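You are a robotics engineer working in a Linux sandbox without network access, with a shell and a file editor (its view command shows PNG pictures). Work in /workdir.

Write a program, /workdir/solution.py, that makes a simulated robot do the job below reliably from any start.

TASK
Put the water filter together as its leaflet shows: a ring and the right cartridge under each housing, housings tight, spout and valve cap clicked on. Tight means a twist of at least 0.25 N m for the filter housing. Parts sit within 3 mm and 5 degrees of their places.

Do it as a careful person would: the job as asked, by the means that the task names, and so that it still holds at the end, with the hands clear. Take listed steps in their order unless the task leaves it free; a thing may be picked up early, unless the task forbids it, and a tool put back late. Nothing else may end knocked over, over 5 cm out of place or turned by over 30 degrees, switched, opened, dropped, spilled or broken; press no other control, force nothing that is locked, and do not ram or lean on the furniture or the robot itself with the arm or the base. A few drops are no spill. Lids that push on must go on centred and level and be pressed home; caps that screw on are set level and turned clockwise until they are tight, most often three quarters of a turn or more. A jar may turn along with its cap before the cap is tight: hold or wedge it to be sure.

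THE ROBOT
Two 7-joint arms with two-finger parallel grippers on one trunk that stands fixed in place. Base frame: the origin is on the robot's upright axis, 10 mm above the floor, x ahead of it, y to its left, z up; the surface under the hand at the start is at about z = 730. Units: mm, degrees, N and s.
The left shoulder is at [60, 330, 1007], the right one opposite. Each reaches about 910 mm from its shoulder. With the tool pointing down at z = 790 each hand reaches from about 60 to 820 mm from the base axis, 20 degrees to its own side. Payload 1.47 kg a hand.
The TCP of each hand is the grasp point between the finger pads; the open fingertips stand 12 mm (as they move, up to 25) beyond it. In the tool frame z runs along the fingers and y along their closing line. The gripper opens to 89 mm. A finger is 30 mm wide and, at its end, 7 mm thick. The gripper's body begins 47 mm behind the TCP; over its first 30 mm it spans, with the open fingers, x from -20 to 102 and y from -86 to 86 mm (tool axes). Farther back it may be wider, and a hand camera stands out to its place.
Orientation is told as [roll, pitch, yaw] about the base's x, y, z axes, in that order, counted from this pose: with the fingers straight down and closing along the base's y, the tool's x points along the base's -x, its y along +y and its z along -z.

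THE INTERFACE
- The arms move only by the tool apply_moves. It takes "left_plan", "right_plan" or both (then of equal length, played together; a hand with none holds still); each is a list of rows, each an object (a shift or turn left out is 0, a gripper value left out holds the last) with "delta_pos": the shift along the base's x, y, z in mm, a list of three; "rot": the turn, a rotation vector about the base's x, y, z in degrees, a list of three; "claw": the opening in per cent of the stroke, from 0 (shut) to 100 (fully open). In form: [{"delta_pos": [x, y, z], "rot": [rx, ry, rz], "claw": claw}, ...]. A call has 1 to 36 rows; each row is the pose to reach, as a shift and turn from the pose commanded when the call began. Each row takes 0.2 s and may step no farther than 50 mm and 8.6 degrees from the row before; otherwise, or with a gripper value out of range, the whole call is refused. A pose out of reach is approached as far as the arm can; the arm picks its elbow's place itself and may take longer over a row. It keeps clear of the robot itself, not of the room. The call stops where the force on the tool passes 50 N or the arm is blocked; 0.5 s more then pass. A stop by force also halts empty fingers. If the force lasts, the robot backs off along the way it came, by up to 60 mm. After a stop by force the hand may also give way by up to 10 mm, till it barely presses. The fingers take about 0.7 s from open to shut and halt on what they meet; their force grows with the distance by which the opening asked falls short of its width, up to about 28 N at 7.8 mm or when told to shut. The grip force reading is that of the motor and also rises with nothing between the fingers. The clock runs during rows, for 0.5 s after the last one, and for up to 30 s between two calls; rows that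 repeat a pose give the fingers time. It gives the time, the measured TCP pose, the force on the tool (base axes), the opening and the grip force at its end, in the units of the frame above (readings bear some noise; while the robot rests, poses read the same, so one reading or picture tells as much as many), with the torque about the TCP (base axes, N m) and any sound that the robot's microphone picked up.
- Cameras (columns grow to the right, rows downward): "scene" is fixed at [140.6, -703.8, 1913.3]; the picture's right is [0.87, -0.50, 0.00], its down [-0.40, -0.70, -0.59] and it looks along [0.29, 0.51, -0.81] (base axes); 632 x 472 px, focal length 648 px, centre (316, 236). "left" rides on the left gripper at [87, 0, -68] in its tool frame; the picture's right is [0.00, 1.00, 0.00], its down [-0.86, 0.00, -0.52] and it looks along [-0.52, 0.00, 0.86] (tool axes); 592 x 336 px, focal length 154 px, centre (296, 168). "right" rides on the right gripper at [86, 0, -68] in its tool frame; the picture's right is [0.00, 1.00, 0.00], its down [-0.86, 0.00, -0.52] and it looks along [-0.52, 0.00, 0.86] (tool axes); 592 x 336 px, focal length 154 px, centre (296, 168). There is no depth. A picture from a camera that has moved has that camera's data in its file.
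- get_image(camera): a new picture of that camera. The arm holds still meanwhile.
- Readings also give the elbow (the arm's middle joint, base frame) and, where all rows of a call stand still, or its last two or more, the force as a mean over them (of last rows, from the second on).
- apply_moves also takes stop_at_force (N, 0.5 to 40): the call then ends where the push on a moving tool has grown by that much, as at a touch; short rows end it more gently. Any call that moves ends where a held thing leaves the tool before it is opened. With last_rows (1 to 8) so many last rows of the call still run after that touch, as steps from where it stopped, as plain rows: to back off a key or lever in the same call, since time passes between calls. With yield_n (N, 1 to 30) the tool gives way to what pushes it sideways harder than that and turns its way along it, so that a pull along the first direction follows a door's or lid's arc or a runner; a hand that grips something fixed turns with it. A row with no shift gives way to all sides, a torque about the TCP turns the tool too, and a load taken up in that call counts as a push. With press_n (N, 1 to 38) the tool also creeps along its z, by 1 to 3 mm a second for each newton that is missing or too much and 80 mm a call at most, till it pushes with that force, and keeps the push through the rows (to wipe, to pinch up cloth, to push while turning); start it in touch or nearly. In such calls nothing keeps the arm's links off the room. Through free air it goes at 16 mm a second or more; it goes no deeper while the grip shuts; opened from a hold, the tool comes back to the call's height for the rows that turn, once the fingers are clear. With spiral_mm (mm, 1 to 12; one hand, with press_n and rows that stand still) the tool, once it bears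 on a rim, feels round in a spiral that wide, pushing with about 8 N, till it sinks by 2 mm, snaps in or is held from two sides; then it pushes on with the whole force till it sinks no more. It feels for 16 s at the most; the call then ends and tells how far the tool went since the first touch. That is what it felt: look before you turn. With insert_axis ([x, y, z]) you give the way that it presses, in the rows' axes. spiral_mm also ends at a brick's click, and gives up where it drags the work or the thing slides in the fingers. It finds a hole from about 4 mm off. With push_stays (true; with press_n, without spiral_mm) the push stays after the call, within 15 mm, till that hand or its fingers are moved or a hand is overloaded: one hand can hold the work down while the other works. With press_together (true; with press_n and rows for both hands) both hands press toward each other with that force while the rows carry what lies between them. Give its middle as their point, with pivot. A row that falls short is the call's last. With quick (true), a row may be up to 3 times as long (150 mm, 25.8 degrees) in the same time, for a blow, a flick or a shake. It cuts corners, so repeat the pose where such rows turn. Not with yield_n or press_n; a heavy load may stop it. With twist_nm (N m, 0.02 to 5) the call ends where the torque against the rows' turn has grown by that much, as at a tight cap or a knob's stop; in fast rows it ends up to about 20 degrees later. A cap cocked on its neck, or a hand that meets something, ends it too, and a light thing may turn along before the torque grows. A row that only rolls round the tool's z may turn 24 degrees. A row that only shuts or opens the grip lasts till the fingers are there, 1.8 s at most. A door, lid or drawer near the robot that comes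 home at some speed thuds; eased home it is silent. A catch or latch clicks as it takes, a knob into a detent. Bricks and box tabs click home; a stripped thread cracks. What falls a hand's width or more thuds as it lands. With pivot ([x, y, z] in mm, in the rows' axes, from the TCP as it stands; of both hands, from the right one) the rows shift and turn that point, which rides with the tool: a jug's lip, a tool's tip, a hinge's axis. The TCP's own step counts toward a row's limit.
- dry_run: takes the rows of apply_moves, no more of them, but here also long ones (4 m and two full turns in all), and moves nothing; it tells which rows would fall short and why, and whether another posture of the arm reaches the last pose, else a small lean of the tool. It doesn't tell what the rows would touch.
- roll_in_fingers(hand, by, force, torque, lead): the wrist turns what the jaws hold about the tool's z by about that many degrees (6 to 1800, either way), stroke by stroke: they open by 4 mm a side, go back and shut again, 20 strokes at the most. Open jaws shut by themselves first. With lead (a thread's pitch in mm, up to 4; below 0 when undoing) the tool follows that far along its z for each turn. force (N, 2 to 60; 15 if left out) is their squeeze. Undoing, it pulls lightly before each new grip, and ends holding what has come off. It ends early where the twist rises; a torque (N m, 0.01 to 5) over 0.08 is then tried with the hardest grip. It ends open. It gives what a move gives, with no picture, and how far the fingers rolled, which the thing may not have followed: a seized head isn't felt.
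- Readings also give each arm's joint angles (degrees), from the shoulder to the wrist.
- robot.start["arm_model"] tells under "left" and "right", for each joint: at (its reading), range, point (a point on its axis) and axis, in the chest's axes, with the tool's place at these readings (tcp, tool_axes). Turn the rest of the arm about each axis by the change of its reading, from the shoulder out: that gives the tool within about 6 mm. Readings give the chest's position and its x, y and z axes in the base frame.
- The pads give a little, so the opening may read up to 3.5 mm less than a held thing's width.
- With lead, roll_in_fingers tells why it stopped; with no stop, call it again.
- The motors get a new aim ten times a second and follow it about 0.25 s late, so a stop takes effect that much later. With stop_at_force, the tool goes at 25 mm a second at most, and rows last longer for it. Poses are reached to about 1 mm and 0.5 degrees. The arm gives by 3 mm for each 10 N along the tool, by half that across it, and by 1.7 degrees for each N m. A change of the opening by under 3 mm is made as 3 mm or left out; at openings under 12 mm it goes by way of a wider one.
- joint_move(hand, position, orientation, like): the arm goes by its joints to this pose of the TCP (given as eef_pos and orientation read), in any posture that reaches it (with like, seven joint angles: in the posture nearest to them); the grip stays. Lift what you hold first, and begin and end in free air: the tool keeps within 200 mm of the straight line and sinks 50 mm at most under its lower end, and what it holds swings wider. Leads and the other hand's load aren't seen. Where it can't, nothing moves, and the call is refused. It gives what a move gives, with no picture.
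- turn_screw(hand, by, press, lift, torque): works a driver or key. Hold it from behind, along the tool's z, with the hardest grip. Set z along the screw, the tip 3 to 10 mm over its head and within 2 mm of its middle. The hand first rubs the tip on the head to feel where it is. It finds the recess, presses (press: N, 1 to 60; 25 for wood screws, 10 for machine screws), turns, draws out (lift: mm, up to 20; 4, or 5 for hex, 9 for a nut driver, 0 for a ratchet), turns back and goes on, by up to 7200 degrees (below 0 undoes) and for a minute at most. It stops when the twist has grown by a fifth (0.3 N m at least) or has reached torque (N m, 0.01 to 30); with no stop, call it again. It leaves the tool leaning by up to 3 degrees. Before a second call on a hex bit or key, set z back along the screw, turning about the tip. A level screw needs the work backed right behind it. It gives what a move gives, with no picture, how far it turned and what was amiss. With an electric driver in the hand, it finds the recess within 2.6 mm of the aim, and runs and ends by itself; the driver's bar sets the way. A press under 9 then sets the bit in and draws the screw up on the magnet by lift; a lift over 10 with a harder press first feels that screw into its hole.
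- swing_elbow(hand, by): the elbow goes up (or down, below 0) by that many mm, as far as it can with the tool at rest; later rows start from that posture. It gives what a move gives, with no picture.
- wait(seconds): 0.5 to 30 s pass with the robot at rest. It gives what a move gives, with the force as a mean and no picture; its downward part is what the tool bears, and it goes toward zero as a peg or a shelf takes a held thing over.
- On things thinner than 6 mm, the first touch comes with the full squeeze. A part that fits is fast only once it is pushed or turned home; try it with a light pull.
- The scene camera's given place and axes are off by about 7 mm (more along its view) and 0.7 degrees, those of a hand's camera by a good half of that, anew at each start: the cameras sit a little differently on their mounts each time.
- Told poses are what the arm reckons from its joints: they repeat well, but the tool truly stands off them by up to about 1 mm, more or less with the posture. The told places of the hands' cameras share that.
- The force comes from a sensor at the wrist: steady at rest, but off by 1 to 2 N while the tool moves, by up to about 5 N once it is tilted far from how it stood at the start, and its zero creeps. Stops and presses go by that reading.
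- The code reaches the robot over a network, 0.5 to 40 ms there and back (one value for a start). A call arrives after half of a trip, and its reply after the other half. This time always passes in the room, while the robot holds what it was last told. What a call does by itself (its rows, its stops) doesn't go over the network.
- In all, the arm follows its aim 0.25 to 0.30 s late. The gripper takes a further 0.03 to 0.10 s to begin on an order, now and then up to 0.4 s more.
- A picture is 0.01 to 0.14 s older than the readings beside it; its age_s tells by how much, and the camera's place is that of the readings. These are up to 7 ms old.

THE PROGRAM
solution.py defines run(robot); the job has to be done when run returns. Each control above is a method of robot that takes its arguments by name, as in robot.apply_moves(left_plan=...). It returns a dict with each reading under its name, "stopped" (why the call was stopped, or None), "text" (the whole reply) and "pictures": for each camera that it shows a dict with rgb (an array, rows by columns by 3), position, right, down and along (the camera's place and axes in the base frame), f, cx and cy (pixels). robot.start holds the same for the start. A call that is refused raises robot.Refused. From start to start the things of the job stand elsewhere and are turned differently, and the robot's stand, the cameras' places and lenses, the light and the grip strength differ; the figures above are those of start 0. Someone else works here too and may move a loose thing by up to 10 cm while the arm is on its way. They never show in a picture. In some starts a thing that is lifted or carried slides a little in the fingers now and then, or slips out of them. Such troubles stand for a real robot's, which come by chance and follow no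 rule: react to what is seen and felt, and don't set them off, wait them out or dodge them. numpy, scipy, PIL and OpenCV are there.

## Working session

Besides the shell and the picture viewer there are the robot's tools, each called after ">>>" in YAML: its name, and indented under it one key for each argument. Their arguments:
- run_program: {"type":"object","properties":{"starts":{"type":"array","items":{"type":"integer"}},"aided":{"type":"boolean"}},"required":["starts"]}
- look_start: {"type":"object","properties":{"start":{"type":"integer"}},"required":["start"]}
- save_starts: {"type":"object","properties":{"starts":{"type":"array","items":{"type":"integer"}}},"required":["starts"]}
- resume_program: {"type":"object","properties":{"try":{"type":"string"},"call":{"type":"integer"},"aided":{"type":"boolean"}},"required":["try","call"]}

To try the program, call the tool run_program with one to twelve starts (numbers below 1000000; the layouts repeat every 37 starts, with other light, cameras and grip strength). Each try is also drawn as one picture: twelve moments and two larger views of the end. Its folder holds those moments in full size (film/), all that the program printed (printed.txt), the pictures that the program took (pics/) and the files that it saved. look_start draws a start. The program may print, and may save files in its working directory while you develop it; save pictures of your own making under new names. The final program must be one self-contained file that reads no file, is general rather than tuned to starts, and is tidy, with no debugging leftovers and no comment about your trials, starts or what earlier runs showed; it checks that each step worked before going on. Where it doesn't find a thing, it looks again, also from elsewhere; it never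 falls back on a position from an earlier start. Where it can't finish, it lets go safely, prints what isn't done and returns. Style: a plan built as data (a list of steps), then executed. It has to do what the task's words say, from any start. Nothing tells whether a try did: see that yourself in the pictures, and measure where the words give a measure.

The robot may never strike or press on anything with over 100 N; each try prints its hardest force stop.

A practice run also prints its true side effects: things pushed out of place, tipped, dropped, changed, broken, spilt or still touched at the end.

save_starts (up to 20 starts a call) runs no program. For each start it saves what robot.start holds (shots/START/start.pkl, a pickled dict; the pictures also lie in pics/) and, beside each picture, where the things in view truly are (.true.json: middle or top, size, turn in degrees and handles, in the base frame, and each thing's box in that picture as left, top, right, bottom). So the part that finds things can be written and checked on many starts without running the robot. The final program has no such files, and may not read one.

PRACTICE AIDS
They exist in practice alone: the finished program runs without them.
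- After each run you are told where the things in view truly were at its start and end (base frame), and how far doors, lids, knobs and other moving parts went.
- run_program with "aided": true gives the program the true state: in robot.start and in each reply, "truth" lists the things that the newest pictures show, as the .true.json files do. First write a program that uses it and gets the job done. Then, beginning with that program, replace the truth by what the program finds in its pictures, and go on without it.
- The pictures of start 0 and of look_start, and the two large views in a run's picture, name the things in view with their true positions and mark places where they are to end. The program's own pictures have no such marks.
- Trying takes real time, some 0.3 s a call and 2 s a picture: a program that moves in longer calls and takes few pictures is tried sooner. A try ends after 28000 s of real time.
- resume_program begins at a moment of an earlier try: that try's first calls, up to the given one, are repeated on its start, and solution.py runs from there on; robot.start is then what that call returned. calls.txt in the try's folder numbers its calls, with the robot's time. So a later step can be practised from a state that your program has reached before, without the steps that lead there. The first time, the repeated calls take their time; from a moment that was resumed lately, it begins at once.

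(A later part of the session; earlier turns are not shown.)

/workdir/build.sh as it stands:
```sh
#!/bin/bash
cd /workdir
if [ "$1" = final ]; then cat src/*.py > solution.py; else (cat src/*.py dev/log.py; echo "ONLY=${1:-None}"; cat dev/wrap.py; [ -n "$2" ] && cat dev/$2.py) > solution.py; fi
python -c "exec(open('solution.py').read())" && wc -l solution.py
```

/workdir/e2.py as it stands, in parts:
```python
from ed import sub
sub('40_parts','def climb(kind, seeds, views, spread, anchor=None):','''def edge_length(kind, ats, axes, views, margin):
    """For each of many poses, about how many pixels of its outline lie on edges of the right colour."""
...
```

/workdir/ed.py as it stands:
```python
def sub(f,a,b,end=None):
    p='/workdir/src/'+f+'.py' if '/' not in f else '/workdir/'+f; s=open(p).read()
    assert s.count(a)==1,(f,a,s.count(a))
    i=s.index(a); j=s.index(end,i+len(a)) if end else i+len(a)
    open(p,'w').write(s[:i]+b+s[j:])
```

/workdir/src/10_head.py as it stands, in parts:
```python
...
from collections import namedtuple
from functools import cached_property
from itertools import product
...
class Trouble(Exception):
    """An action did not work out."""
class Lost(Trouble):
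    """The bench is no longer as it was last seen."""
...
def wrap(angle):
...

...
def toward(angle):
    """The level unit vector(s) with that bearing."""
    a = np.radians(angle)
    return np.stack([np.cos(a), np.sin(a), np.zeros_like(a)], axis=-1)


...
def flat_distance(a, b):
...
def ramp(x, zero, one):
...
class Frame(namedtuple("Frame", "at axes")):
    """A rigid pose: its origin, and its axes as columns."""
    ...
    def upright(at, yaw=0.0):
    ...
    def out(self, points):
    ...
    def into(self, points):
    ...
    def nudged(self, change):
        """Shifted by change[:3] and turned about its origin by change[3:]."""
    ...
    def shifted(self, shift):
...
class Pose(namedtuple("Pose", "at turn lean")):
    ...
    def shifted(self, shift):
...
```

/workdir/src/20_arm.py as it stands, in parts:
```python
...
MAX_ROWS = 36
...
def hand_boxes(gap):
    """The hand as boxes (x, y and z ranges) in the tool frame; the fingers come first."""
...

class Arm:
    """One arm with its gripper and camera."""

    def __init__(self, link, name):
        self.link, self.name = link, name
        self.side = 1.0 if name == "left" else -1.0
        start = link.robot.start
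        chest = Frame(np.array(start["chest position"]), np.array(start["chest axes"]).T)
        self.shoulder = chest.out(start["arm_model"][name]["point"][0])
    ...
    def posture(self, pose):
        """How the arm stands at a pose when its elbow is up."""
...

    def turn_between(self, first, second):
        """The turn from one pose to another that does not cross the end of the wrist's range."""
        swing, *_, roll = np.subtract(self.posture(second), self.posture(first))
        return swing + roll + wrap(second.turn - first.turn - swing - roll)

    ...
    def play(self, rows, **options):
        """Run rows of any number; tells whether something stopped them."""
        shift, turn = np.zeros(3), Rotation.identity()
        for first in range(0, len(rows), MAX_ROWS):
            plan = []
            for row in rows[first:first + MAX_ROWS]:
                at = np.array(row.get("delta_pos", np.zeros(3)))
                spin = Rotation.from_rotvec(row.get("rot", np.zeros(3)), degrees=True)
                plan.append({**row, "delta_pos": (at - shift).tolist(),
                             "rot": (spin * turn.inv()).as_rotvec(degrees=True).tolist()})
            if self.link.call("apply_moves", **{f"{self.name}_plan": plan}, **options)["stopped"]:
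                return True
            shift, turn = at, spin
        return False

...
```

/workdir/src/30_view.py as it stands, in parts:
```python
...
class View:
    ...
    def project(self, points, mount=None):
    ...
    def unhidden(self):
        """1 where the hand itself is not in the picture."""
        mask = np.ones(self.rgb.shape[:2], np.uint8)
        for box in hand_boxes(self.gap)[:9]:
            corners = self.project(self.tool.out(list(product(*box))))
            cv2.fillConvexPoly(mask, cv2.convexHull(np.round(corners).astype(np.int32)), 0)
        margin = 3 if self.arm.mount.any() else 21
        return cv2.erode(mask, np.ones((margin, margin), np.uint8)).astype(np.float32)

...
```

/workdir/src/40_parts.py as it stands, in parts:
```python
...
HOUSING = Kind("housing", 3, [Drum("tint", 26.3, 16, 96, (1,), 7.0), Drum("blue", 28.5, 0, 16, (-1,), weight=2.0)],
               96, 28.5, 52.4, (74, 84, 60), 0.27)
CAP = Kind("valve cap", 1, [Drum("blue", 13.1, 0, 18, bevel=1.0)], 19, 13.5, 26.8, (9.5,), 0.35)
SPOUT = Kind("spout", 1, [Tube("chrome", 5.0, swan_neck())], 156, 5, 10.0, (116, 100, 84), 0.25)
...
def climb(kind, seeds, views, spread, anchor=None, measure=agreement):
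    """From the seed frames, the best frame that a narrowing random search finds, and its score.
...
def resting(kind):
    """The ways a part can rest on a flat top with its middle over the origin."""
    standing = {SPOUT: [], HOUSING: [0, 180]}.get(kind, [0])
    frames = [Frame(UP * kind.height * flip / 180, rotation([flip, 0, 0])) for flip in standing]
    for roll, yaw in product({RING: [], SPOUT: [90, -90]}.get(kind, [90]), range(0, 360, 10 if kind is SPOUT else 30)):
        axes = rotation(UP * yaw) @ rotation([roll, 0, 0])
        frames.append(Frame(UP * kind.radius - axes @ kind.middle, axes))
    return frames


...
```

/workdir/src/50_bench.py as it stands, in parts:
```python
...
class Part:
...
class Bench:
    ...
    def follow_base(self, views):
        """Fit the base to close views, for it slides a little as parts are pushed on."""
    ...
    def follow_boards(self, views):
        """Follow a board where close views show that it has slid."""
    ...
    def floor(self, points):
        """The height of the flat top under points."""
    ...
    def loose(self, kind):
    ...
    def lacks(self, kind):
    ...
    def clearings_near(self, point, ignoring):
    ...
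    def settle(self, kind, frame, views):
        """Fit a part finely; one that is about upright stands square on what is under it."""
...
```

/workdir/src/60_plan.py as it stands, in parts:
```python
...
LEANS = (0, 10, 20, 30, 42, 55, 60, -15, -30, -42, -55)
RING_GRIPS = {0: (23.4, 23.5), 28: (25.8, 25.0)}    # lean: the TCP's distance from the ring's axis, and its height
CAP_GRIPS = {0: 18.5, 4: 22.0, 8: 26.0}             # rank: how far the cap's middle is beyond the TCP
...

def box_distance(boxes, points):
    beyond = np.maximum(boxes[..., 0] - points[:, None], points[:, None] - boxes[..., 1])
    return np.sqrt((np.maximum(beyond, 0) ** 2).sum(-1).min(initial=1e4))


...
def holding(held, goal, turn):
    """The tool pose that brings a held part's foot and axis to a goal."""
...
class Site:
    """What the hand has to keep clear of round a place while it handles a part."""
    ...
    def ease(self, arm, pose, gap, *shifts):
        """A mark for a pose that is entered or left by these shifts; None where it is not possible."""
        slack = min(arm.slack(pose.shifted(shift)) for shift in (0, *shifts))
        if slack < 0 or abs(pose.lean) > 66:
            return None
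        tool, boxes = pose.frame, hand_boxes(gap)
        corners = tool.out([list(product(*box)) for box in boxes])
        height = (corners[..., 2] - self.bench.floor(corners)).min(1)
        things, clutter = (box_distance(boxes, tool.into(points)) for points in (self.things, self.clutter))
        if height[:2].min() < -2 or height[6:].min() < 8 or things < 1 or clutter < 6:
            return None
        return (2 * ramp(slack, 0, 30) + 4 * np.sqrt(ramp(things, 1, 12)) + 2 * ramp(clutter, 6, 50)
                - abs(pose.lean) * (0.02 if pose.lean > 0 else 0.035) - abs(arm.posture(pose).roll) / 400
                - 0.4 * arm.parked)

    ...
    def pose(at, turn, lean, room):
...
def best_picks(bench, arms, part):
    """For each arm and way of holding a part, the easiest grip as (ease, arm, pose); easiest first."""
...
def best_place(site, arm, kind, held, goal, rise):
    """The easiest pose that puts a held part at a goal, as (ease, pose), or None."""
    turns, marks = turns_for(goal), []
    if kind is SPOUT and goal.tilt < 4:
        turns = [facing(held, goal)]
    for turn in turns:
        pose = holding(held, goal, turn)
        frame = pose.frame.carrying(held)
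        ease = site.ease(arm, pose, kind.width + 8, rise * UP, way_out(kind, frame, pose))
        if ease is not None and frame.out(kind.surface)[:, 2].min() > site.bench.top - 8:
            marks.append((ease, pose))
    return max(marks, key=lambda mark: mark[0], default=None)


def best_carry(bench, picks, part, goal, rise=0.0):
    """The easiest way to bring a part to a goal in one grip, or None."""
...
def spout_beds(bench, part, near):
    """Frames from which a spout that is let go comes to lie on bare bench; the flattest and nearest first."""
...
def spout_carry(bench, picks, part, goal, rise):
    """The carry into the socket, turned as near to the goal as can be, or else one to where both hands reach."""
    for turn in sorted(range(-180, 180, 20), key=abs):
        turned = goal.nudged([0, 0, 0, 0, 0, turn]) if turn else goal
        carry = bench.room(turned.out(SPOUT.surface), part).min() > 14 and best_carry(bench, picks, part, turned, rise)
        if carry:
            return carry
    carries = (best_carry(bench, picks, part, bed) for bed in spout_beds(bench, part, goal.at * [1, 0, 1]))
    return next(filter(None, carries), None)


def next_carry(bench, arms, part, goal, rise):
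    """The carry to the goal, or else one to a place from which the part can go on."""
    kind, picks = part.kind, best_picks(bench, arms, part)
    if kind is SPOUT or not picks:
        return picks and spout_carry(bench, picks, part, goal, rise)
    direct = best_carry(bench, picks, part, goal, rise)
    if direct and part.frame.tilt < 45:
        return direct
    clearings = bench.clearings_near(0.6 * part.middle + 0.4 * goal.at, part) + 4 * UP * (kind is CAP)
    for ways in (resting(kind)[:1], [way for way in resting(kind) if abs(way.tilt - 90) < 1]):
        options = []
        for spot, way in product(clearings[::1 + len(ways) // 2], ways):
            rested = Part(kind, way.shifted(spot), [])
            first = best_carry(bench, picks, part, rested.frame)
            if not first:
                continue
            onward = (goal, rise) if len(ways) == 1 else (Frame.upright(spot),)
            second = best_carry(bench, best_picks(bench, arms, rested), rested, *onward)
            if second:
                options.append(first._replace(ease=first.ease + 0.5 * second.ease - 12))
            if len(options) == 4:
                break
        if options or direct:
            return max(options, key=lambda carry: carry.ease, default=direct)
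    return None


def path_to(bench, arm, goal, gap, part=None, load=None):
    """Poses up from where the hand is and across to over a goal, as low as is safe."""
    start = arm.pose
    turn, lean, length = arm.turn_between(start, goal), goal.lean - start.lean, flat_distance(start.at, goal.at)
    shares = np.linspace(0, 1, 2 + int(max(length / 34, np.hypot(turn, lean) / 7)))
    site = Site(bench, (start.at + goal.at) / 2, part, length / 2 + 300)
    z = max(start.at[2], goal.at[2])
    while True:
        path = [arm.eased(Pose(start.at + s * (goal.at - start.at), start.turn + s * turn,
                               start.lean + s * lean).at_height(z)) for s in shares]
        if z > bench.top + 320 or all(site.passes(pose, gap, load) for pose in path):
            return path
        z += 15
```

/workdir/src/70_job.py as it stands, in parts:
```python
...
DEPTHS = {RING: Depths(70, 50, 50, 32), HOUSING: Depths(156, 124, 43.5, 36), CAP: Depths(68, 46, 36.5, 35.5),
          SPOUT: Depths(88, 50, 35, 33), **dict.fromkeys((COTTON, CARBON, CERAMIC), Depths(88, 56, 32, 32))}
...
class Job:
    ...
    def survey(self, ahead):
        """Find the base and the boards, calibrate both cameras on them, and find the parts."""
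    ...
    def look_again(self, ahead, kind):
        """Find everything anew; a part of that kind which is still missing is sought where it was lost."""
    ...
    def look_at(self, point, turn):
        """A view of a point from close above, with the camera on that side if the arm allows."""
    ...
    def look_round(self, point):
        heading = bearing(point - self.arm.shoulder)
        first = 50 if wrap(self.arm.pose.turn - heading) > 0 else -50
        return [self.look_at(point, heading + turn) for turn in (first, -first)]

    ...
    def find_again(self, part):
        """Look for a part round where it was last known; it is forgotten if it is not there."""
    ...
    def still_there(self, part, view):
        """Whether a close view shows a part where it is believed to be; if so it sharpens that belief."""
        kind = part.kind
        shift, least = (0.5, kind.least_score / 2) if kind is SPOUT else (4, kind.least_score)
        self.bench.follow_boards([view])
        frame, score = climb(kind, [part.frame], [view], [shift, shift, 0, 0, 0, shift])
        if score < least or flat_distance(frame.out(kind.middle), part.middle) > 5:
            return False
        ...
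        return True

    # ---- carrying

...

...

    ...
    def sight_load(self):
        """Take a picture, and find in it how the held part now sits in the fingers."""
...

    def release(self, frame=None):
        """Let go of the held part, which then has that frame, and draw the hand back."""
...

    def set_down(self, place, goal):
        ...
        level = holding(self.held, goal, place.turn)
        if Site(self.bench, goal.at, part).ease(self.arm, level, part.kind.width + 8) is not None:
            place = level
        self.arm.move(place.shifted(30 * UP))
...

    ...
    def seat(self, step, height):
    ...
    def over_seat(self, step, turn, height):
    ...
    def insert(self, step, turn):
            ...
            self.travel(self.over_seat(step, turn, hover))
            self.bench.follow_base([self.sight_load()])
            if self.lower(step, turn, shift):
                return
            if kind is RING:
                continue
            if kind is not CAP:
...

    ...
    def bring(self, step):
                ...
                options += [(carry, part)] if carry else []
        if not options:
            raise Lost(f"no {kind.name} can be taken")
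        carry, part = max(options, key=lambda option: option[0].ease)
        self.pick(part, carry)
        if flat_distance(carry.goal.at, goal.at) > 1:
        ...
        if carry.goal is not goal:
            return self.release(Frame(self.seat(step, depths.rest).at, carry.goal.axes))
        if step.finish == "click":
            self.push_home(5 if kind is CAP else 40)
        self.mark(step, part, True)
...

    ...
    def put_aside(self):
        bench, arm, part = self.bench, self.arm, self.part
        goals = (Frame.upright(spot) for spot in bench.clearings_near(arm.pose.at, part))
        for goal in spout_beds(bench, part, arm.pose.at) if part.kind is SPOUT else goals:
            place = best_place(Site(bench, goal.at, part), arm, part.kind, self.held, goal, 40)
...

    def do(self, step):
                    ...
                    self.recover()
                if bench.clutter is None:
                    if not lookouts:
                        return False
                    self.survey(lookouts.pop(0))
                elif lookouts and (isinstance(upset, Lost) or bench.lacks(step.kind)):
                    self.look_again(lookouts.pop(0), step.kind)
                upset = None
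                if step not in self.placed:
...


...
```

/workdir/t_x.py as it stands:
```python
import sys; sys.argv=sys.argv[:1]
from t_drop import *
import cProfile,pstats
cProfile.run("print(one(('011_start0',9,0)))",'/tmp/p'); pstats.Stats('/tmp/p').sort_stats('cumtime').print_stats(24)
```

```bash
cd /workdir && cat > e3.py <<'E'
from ed import sub
sub('60_plan','''        slack = min(arm.slack(pose.shifted(shift)) for shift in (0, *shifts))
        if slack < 0 or abs(pose.lean) > 66:
            return None
''','''        if abs(pose.lean) > MAX_LEAN or arm.slack(pose) < 0:
            return None
        tool, boxes = pose.frame, hand_boxes(gap)
        corners = tool.out(box_corners(boxes))
        height = (corners[..., 2] - self.bench.floor(corners)).min(1)
        if height[:2].min() < -2 or height[6:].min() < 8:
            return None
        slack = min(arm.slack(pose.shifted(shift)) for shift in (0, *shifts))
        things, clutter = (box_distance(boxes, tool.into(points)) for points in (self.things, self.clutter))
        if slack < 0 or things < 1 or clutter < 6:
            return None
''','''        return (2 * ramp(slack''')
sub('60_plan',"RING_GRIPS =","MAX_LEAN = 66\nRING_GRIPS =")
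sub('60_plan','''        pose = holding(held, goal, turn)
        frame =''','''        pose = holding(held, goal, turn)
        if abs(pose.lean) > MAX_LEAN:
            continue
        frame =''')
sub('20_arm','''class Arm:''','''def box_corners(boxes):
    return boxes[:, range(3), list(product((0, 1), repeat=3))]


class Arm:''')
sub('30_view','''        for box in hand_boxes(self.gap)[:9]:
            corners = self.project(self.tool.out(list(product(*box))))
''','''        for corners in self.project(self.tool.out(box_corners(hand_boxes(self.gap)[:9]))):
''')
sub('10_head','''    return np.stack([np.cos(a), np.sin(a), np.zeros_like(a)], axis=-1)''','''    return np.array([np.cos(a), np.sin(a), 0 * a]).T''')
E
python e3.py; grep -n "toward(" src/*.py | grep -v "arange\|turn\|heading" | cut -c1-170; export OMP_NUM_THREADS=1; python t_x.py | head -1; (timeout 2000 python -u t_drop.py 9 1 4 7 10 > v/drop.txt 2>&1 &) ; sleep 500; cat v/drop.txt
```

```text
src/10_head.py:46:def toward(angle):
src/20_arm.py:80:        forearm = toward(bearing(hub))
src/20_arm.py:84:            span, outward = np.linalg.norm(wrist), toward(bearing(wrist))
src/30_view.py:123:        self.outward = np.repeat(toward(np.array([90.0, -90, 0, 180])), [len(xs)] * 2 + [len(ys)] * 2, 0)
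src/30_view.py:157:            normals = toward(bearing(eyes) + side * spread)[:, None] + 0 * heights
src/70_job.py:85:            at = arm.shoulder + toward(bearing(away)) * min(np.hypot(*away[:2]) - 40, 540)
src/70_job.py:110:        inward = toward(bearing(arm.shoulder - point))
src/70_job.py:367:        at = part.frame.at + (RING.radius + 7) * toward(side)
src/70_job.py:370:        start = pose.shifted((off + 5) * toward(side))
src/70_job.py:375:        self.arm.jog(30 * UP + 3 * toward(side))
(('011_start0', 9, 0), ['val R60>-30LIE 2', 'val R55>-35rest 4', 'val L0 14'], 15.00725793838501, '[ 463. -140.  740.] tilt 180 floor 0 base 84')
valve cap clicked on fail 3 of 44 time max 14 mean 8 stages [ 0  7 11 26]
   ('011_start35', 9, 801) ['val FAIL'] 1 [ 628. -107.  779.] tilt 180 floor 32 base -21
   ('012_start10', 9, 1000) ['val FAIL'] 3 [ 582. -132.  774.] tilt 180 floor 32 base -12
   ('013_start10', 9, 1700) ['val FAIL'] 4 [ 718. -172.  746.] tilt 90 floor 0 base 50
ring on collar 2 fail 0 of 44 time max 1 mean 0 stages [ 0 44]
carbon cartridge on spigot 2 fail 10 of 44 time max 15 mean 8 stages [ 0 14 14 16]
   ('010_start21', 4, 0) ['car FAIL'] 0 [568.  11. 781.] tilt 90 floor 32 base -5
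   ('010_start4', 4, 100) ['car FAIL'] 0 [609. 400. 757.] tilt 90 floor 8 base 107
   ('011_start0', 4, 201) ['car FAIL'] 0 [ 561. -217.  749.] tilt 90 floor 0 base 51
   ('011_start32', 4, 701) ['car FAIL'] 0 [544. 387. 765.] tilt 90 floor 8 base 114
   ('012_start10', 4, 1000) ['car FAIL'] 0 [747. 125. 759.] tilt 90 floor 8 base 113
   ('012_start10', 4, 1001) ['car FAIL'] 0 [ 585. -105.  783.] tilt 90 floor 32 base -1
   ('012_start17', 4, 1101) ['car FAIL'] 0 [622. 358. 763.] tilt 90 floor 8 base 183
   ('012_start26', 4, 1400) ['car FAIL'] 0 [604. 227. 756.] tilt 90 floor 0 base 93
   ('013_start1', 4, 1601) ['car FAIL'] 0 [653. 120. 767.] tilt 90 floor 0 base 29
   ('013_start5', 4, 2000) ['car FAIL'] 0 [637.  -3. 783.] tilt 90 floor 32 base -17
housing 2 screwed tight fail 0 of 44 time max 11 mean 2 stages [ 0 40  2  2]
spout clicked on fail 6 of 44 time max 7 mean 1 stages [ 0 15 14 10  5]
   ('011_start17', 10, 400) ['spo FAIL'] 0 [ 737. -266.  750.] tilt 90 floor 8 base 274
   ('011_start29', 10, 601) ['spo FAIL'] 0 [ 687. -235.  763.] tilt 90 floor 8 base 103
   ('011_start32', 10, 701) ['spo FAIL'] 0 [592.   9. 775.] tilt 90 floor 32 base -48
   ('011_start35', 10, 801) ['spo FAIL'] 0 [ 708. -339.  743.] tilt 90 floor 0 base 199
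   ('012_start17', 10, 1101) ['spo FAIL'] 0 [654.  -2. 741.] tilt 90 floor 0 base 27
   ('012_start21', 10, 1301) ['spo FAIL'] 0 [ 541. -172.  736.] tilt 90 floor 0 base 18
```

```bash
cd /workdir && grep -h "" runs/0{08,09,10,11}*/printed.txt | grep -v "^done" | cut -c1-90 | sort | uniq -c | sort -rn | head -30; ls runs | cut -c1-3 | uniq -c | tr '\n' ' '; grep -c "left the\|leaves the\|slipped" runs/0{08,09,10,11}*/log.txt | grep -v ":0"; grep -h -o "\['[^]]*\(left the\|slip\)[^]]*\]" runs/0{08,09,10,11}*/log.txt | sort | uniq -c
```

```text
     43 spout clicked on: no spout can be taken
     12 spout clicked on: the spout has moved
      6 not done: spout clicked on
      4 spout clicked on: the fingers met something over the spout
      3 ring on collar 1: the ring has not dropped round its collar
      3 ring on collar 1: the fingers met something over the sealing ring
      2 valve cap clicked on: the valve cap has not clicked
      2 valve cap clicked on: the valve cap has moved
      2 ring on collar 1: the left arm was stopped on its way
      2 Traceback (most recent call last):
      2 <run_path>.Trouble: the right arm fell short
      2   File "solution.py", line 328, in run
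      2   File "solution.py", line 245, in move
      2   File "<frozen runpy>", line 88, in _run_code
      2   File "<frozen runpy>", line 203, in _run_module_as_main
      2     ~~~~~~^^^
      2     raise Trouble(f"the {self.name} arm fell short")
      2     a.move(P); pic(a,'hover '+t['name'])
      1 valve cap clicked on: the right arm fell short
      1 valve cap clicked on: the fingers met something over the valve cap
      1 valve cap clicked on: no valve cap can be taken
      1 tw t 203.8 [512.4, -97.3, 852.4] [0.1, -0.3, 88.1] F [-2.3, 2.3, 1.0] T [-0.03, -0.2, 0.38
      1 tw t 202.5 [512.5, -96.1, 852.4] [0.1, -0.1, 91.1] F [-2.3, 3.2, 2.6] T [0.02, -0.07, 0.6]
      1 tw t 201.2 [512.4, -97.1, 852.4] [-0.1, -0.2, 94.7] F [-0.4, 1.8, 4.6] T [0.05, 0.42, 0.7]
      1 tw t 199.8 [512.4, -97.6, 852.6] [-0.1, -0.2, 97.4] F [-0.3, 0.1, 3.7] T [0.05, 0.48, 0.51
      1 tw t 198.5 [513.0, -98.3, 853.0] [0.1, 0.1, 100.3] F [1.3, -1.4, 3.3] T [0.04, 0.77, 0.83]
      1 tw t 197.2 [512.8, -97.7, 852.9] [0.1, 0.1, 103.1] F [0.0, -0.7, 2.7] T [-0.18, 0.19, 0.48
      1 tw t 195.9 [512.8, -98.6, 852.9] [-0.1, 0.4, 105.4] F [1.7, -2.5, 1.4] T [-0.21, 0.2, 0.33
      1 003       1 004       1 005       1 006       1 007       1 008       8 009       2 010       8 011       6 012       6 013 runs/011_start0/log.txt:1
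runs/011_start17/log.txt:1
runs/011_start29/log.txt:2
runs/011_start32/log.txt:2
      1 ['stopped in row 3 (right hand): the held thing left the tool; the commanded pose is now the measured one']
      1 ['stopped in row 4 (left hand): the held thing left the tool; the commanded pose is now the measured one']
      2 ['stopped in row 5 (left hand): the held thing left the tool; the commanded pose is now the measured one']
      1 ['stopped in row 5 (right hand): the held thing left the tool; the commanded pose is now the measured one']grep: runs/008*/log.txt: No such file or directory
grep: runs/008*/log.txt: No such file or directory
```

```bash
cd /workdir && for f in runs/0{09,10,11,12}*/log.txt; do echo $f $(grep -c "> pick" $f) $(grep -c "held thing left" $f); done | tr '\n' ';'; echo; grep -h -B3 -A1 "held thing left" runs/0{09,10,11}*/log.txt | cut -c1-170
```

```text
runs/009_start0/log.txt 0 0;runs/009_start27/log.txt 0 0;runs/009_start29/log.txt 0 0;runs/009_start30/log.txt 0 0;runs/009_start35/log.txt 0 0;runs/009_start4/log.txt 0 0;runs/009_start8/log.txt 0 0;runs/009_start9/log.txt 0 0;runs/010_start21/log.txt 14 0;runs/010_start4/log.txt 21 0;runs/011_start0/log.txt 17 1;runs/011_start10/log.txt 12 0;runs/011_start17/log.txt 21 1;runs/011_start27/log.txt 16 0;runs/011_start29/log.txt 9 2;runs/011_start32/log.txt 15 2;runs/011_start35/log.txt 14 0;runs/011_start8/log.txt 11 0;runs/012_start10/log.txt 1 0;runs/012_start17/log.txt 4 1;runs/012_start18/log.txt 2 0;runs/012_start21/log.txt 2 0;runs/012_start26/log.txt 2 0;runs/012_start36/log.txt 2 0;
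195 t424 apply r 5  -> [681.4, 71.4, 792.6] [0.2, 42.3, -91.5] F[-0.5, -0.4, 0.3] Tz-0.06 g51.4/0.9 q[-4, 67, 46, 73, -2, 35, -74] 
## < pick (array([59.4,  0. , 59. ]), array([-45.4,   1. , -34.9]))
## > set_down 
196 t425 apply r 22  -> [681.7, 71.1, 852.7] [0.2, 42.2, -91.7] F[-0.6, -0.3, 0.1] Tz-0.06 g0.0/21.6 q[-5, 61, 47, 74, -1, 39, -71] ['stopped in row 3 (right hand): the h
## PRINT housing 2 screwed tight: the right arm was stopped on its way
--
216 t524 apply l 5  -> [680.7, 192.5, 848.6] [-0.1, 0.0, 164.9] F[0.0, -1.0, -0.7] Tz0.01 g53.2/27.7 q[-1, 41, 19, 81, -14, 61, 5] 
## < pick (array([ 0. ,  0. , 84.4]), array([  0. ,  -0. , -57.3]))
## > insert 
217 t526 apply l 10  -> [680.6, 192.1, 960.7] [0.2, -0.2, 164.9] F[0.1, -0.7, 0.1] Tz0.0 g0.0/21.0 q[0, 36, 20, 70, -12, 77, 4] ['stopped in row 4 (left hand): the held t
## PRINT housing 3 screwed tight: the left arm was stopped on its way
--
57 t111 apply l 2  -> [572.2, -255.3, 806.3] [0.0, 28.3, 90.1] F[0.4, 0.2, -0.1] Tz-0.03 g20.0/0.0 q[19, 76, 58, 54, -44, 49, -33] 
58 t113 apply l 9 {'stop_at_force': 3.0} -> [572.6, -255.1, 794.1] [-0.2, 27.9, 90.0] F[0.4, 0.3, -0.1] Tz-0.04 g20.0/0.1 q[19, 77, 58, 53, -44, 49, -34] 
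59 t114 apply l 1  -> [572.6, -255.2, 794.2] [-0.2, 27.9, 89.9] F[0.3, 0.0, 0.3] Tz-0.04 g3.9/25.6 q[19, 77, 58, 53, -44, 49, -34] 
60 t116 apply l 5  -> [572.6, -255.4, 822.6] [-0.2, 27.8, 89.9] F[0.1, 0.0, 0.1] Tz-0.01 g0.0/22.6 q[19, 75, 58, 53, -43, 51, -33] ['stopped in row 5 (left hand): the hel
## PRINT ring on collar 1: the left arm was stopped on its way
--
88 t174 apply r 5  -> [599.6, -278.8, 818.7] [0.3, 0.1, -179.9] F[0.1, 0.3, -0.3] Tz0.0 g8.8/27.7 q[-14, 26, 21, 110, -13, 46, 14] 
## < pick (array([ -0.4, -23.6,  24.4]), array([  0.2,  -0.2, -57.3]))
## > insert 
89 t176 apply r 15  -> [563.4, -164.5, 858.7] [0.1, 0.2, -165.8] F[0.3, 0.0, -0.1] Tz0.0 g0.0/21.1 q[-9, 21, 30, 112, -13, 50, 13] ['stopped in row 5 (right hand): the he
## PRINT ring on collar 1: the right arm was stopped on its way
--
39 t83 apply l 2  -> [607.7, -146.1, 795.4] [0.1, 28.1, 89.9] F[-0.1, -0.5, -0.2] Tz0.0 g20.0/0.1 q[5, 64, 48, 74, -26, 40, -46] 
40 t86 apply l 9 {'stop_at_force': 3.0} -> [608.0, -146.0, 783.3] [-0.4, 27.9, 90.2] F[0.0, -0.5, 0.0] Tz0.0 g20.0/0.1 q[6, 65, 47, 75, -27, 38, -45] 
41 t87 apply l 1  -> [608.0, -146.2, 783.4] [-0.4, 27.9, 90.2] F[-0.1, -0.8, 0.3] Tz-0.01 g4.4/25.9 q[6, 65, 47, 75, -27, 38, -45] 
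42 t88 apply l 5  -> [608.3, -145.9, 811.2] [0.3, 27.7, 90.5] F[-0.5, -0.9, -0.2] Tz0.03 g0.0/23.2 q[5, 62, 48, 74, -25, 42, -45] ['stopped in row 5 (left hand): the held
## PRINT ring on collar 1: the left arm was stopped on its way
--
147 t270 apply l 2  -> [582.5, 58.6, 891.4] [0.2, -2.3, 150.0] F[-0.4, -0.4, -0.9] Tz-0.02 g35.2/28.5 q[-14, 42, 57, 89, -36, 71, 19] 
148 t272 apply l 12 {'stop_at_force': 4.0} -> [582.8, 58.6, 883.7] [-0.2, -2.0, 150.0] F[-0.1, -0.1, 0.2] Tz-0.01 g35.2/28.0 q[-14, 43, 56, 90, -37, 70, 19] ["stopped in 
149 t273 apply l 9 {'stop_at_force': 4.0} -> [583.2, 58.6, 883.7] [-0.1, -2.1, 150.0] F[0.0, -0.4, -0.2] Tz-0.01 g35.2/28.1 q[-14, 43, 56, 89, -37, 70, 19] ["stopped in r
150 t282 apply l 2 {'press_n': 8, 'spiral_mm': 6, 'insert_axis': [0, 0, -1]} -> [584.0, 54.3, 887.3] [0.5, -1.6, 149.1] F[0.8, 0.6, 0.2] Tz-0.01 g0.0/21.0 q[-13, 42, 55, 
151 t283 apply l 10 {'stop_at_force': 4.0} -> [583.2, 52.4, 886.2] [0.5, -1.2, 148.9] F[-0.2, -0.2, 0.7] Tz-0.01 g0.0/21.3 q[-13, 42, 55, 90, -36, 69, 18] ["stopped in ro
```

```bash
cd /workdir && cat > e3.py <<'E'
from ed import sub
sub('40_parts',"{SPOUT: [], HOUSING: [0, 180]}","{SPOUT: [], HOUSING: [0, 180], CAP: [0, 180]}")
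sub('60_plan','''    for ways in (resting(kind)[:1], [way for way in resting(kind) if abs(way.tilt - 90) < 1]):
''','''    better = []
    for tilt in (0, 90, 180):
        options, ways = [], [way for way in resting(kind) if abs(way.tilt - tilt) < 1]
        for spot, way in product(clearings[::7 if better else 1], ways):
            rested = Part(kind, way.shifted(spot), [])
            carry = best_carry(bench, picks, part, rested.frame)
            if not carry:
                continue
            again, goals = best_picks(bench, arms, rested), [(way.shifted(spot), 0) for way in better]
            onward = first(best_carry(bench, again, rested, *to) for to in goals or [(goal, rise)])
            if onward:
                options.append(carry._replace(ease=carry.ease + 0.5 * onward.ease - 12))
            if len(options) == 4:
                break
        if options or direct:
            return max(options, key=lambda carry: carry.ease, default=direct)
        better = ways
    return None


def make_room(bench, arms, wanted):
    """A carry that takes away a loose neighbour which hems a part in, and that neighbour."""
    def order(part):
        without = copy(bench)
        without.parts = [other for other in bench.parts if other is not part]
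        return not best_picks(without, arms, wanted), flat_distance(part.middle, wanted.middle)

    for part in sorted((part for part in bench.parts if not (part is wanted or part.seated or part.kind.thin)
                        and flat_distance(part.middle, wanted.middle) < 160), key=order):
        picks = best_picks(bench, arms, part)
        spots = [spot for spot in bench.clearings_near(bench.base.at, part) if flat_distance(spot, wanted.middle) > 170]
        for way in sorted(resting(part.kind), key=lambda way: way.tilt):
            carries = [best_carry(bench, picks, part, way.shifted(spot)) for spot in spots[::3]]
            if any(carries):
                return max(filter(None, carries), key=lambda carry: carry.ease), part
    return None


''','''def path_to(''')
sub('60_plan','''    carries = (best_carry(bench, picks, part, bed) for bed in spout_beds(bench, part, goal.at * [1, 0, 1]))
    return next(filter(None, carries), None)
''','''    return first(best_carry(bench, picks, part, bed) for bed in spout_beds(bench, part, goal.at * [1, 0, 1]))
''')
sub('60_plan','''def box_distance(''','''def first(results):
    return next(filter(None, results), None)


def box_distance(''')
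sub('10_head',"from functools import","from copy import copy\nfrom functools import")
sub('20_arm','''first, second):
        """The turn from one pose to another that does not cross the end of the wrist's range."""
        swing, *_, roll = np.subtract(self.posture(second), self.posture(first))
        return swing + roll + wrap(second.turn - first.turn - swing - roll)''','''start, end):
        """The turn from one pose to another that does not cross the end of the wrist's range."""
        swing, *_, roll = np.subtract(self.posture(end), self.posture(start))
        return swing + roll + wrap(end.turn - start.turn - swing - roll)''')
sub('20_arm','''        for first in range(0, len(rows), MAX_ROWS):
            plan = []
            for row in rows[first:first + MAX_ROWS]:''','''        for i in range(0, len(rows), MAX_ROWS):
            plan = []
            for row in rows[i:i + MAX_ROWS]:''')
sub('70_job','''        first = 50 if wrap(self.arm.pose.turn - heading) > 0 else -50
        return [self.look_at(point, heading + turn) for turn in (first, -first)]''','''        nearer = 50 if wrap(self.arm.pose.turn - heading) > 0 else -50
        return [self.look_at(point, heading + turn) for turn in (nearer, -nearer)]''')
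sub('70_job','''        kind = part.kind
        shift, least = (0.5''','''        kind, before = part.kind, part.frame
        shift, least = (0.5, kind.least_score / 2) if kind is SPOUT else (4, kind.least_score)
        turns = range(-40, 41, 2) if kind is SPOUT and before.tilt < 10 else [0]
        self.bench.follow_boards([view])
        frame, score = climb(kind, [before.nudged([0, 0, 0, 0, 0, turn]) for turn in turns], [view],
                             [shift, shift, 0, 0, 0, shift])
        turned = len(turns) > 1 and abs(wrap(frame.yaw - before.yaw)) > 4
        if score < least or turned or flat_distance(frame.out(kind.middle), part.middle) > 5:
            return False
        part.frame = self.bench.settle(kind, before, part.views + [view, view])
        return part.frame.axis @ before.axis > 0.9

''','''    # ---- carrying''')
sub('70_job','''        if not options:
            raise Lost(f"no {kind.name} can be taken")
        carry, part = max(options, key=lambda option: option[0].ease)
''','''        choice = (max(options, key=lambda option: option[0].ease, default=None)
                  or first(make_room(bench, self.arms, part) for part in parts))
        if not choice:
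            raise Lost(f"no {kind.name} can be taken")
        carry, part = choice
''')
sub('70_job','''            return self.release(Frame(self.seat(step, depths.rest).at, carry.goal.axes))
''','''            self.release(Frame(self.seat(step, depths.rest).at, carry.goal.axes))
            return self.find_again(part)
''')
sub('70_job','''            self.bench.follow_base([self.sight_load()])
            if self.lower''','''            self.bench.follow_base([self.sight_load()])
            place = self.over_seat(step, turn, DEPTHS[kind].rest)
            if abs(place.lean - arm.pose.lean) > 8 and not self.has_room(place):
                raise Trouble(f"the {kind.name} has swung in the fingers")
            if self.lower''')
sub('70_job','''        if Site(self.bench, goal.at, part).ease(self.arm, level, part.kind.width + 8) is not None:
''','''        if self.has_room(level):
''')
sub('70_job','''    def release(self''','''    def has_room(self, place):
        return Site(self.bench, place.at, self.part).ease(self.arm, place, self.part.kind.width + 8) is not None

    def release(self''')
sub('70_job','''        goals = (Frame.upright(spot) for spot in bench.clearings_near(arm.pose.at, part))
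''','''        ways = sorted(resting(part.kind), key=lambda way: way.tilt)
        goals = (way.shifted(spot) for way, spot in product(ways, bench.clearings_near(arm.pose.at, part)))
''')
sub('70_job','''                if bench.clutter is None:
                    if not lookouts:
                        return False
                    self.survey(lookouts.pop(0))
                elif lookouts and (isinstance(upset, Lost) or bench.lacks(step.kind)):
                    self.look_again(lookouts.pop(0), step.kind)
''','''                if isinstance(upset, Lost) or not (step in self.placed or bench.loose(step.kind)):
                    if not lookouts:
                        return False
                    look = self.survey if bench.clutter is None else self.look_again
                    look(lookouts.pop(0))
''')
E
python e3.py; grep -n "look_again\|lacks\|strays" src/*.py
```

```text
src/50_bench.py:121:    def lacks(self, kind):
src/50_bench.py:167:            for _, frame in zip(range(self.lacks(kind)), self.sightings(kind, views, self.spots, 2 * kind.count + 3)):
src/70_job.py:34:        self.strays = {}                # kind: the part of it that was lost last
src/70_job.py:96:        self.strays[SPOUT] = Part(SPOUT, bench.boards[0].carrying(Frame.upright((*HOLDER, BOARD.height))), [])
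src/70_job.py:98:    def look_again(self, ahead, kind):
src/70_job.py:103:        if bench.lacks(kind) and kind in self.strays:
src/70_job.py:104:            bench.parts.append(self.strays[kind])
src/70_job.py:105:            self.find_again(self.strays[kind])
src/70_job.py:128:        self.strays[part.kind] = part
src/70_job.py:480:                    look = self.survey if bench.clutter is None else self.look_again
```

```bash
cd /workdir && cat > e3.py <<'E'
from ed import sub
sub('70_job','''                if isinstance(upset, Lost) or not''','''                if bench.clutter is None or isinstance(upset, Lost) or (lookouts and bench.lacks(step.kind)):
                    if not lookouts:
                        return False
                    if bench.clutter is None:
                        self.survey(lookouts.pop(0))
                    else:
                        self.look_again(lookouts.pop(0), step.kind)
''','''                upset = None
''')
E
python e3.py; ./build.sh None
```

```text
1854 solution.py
```

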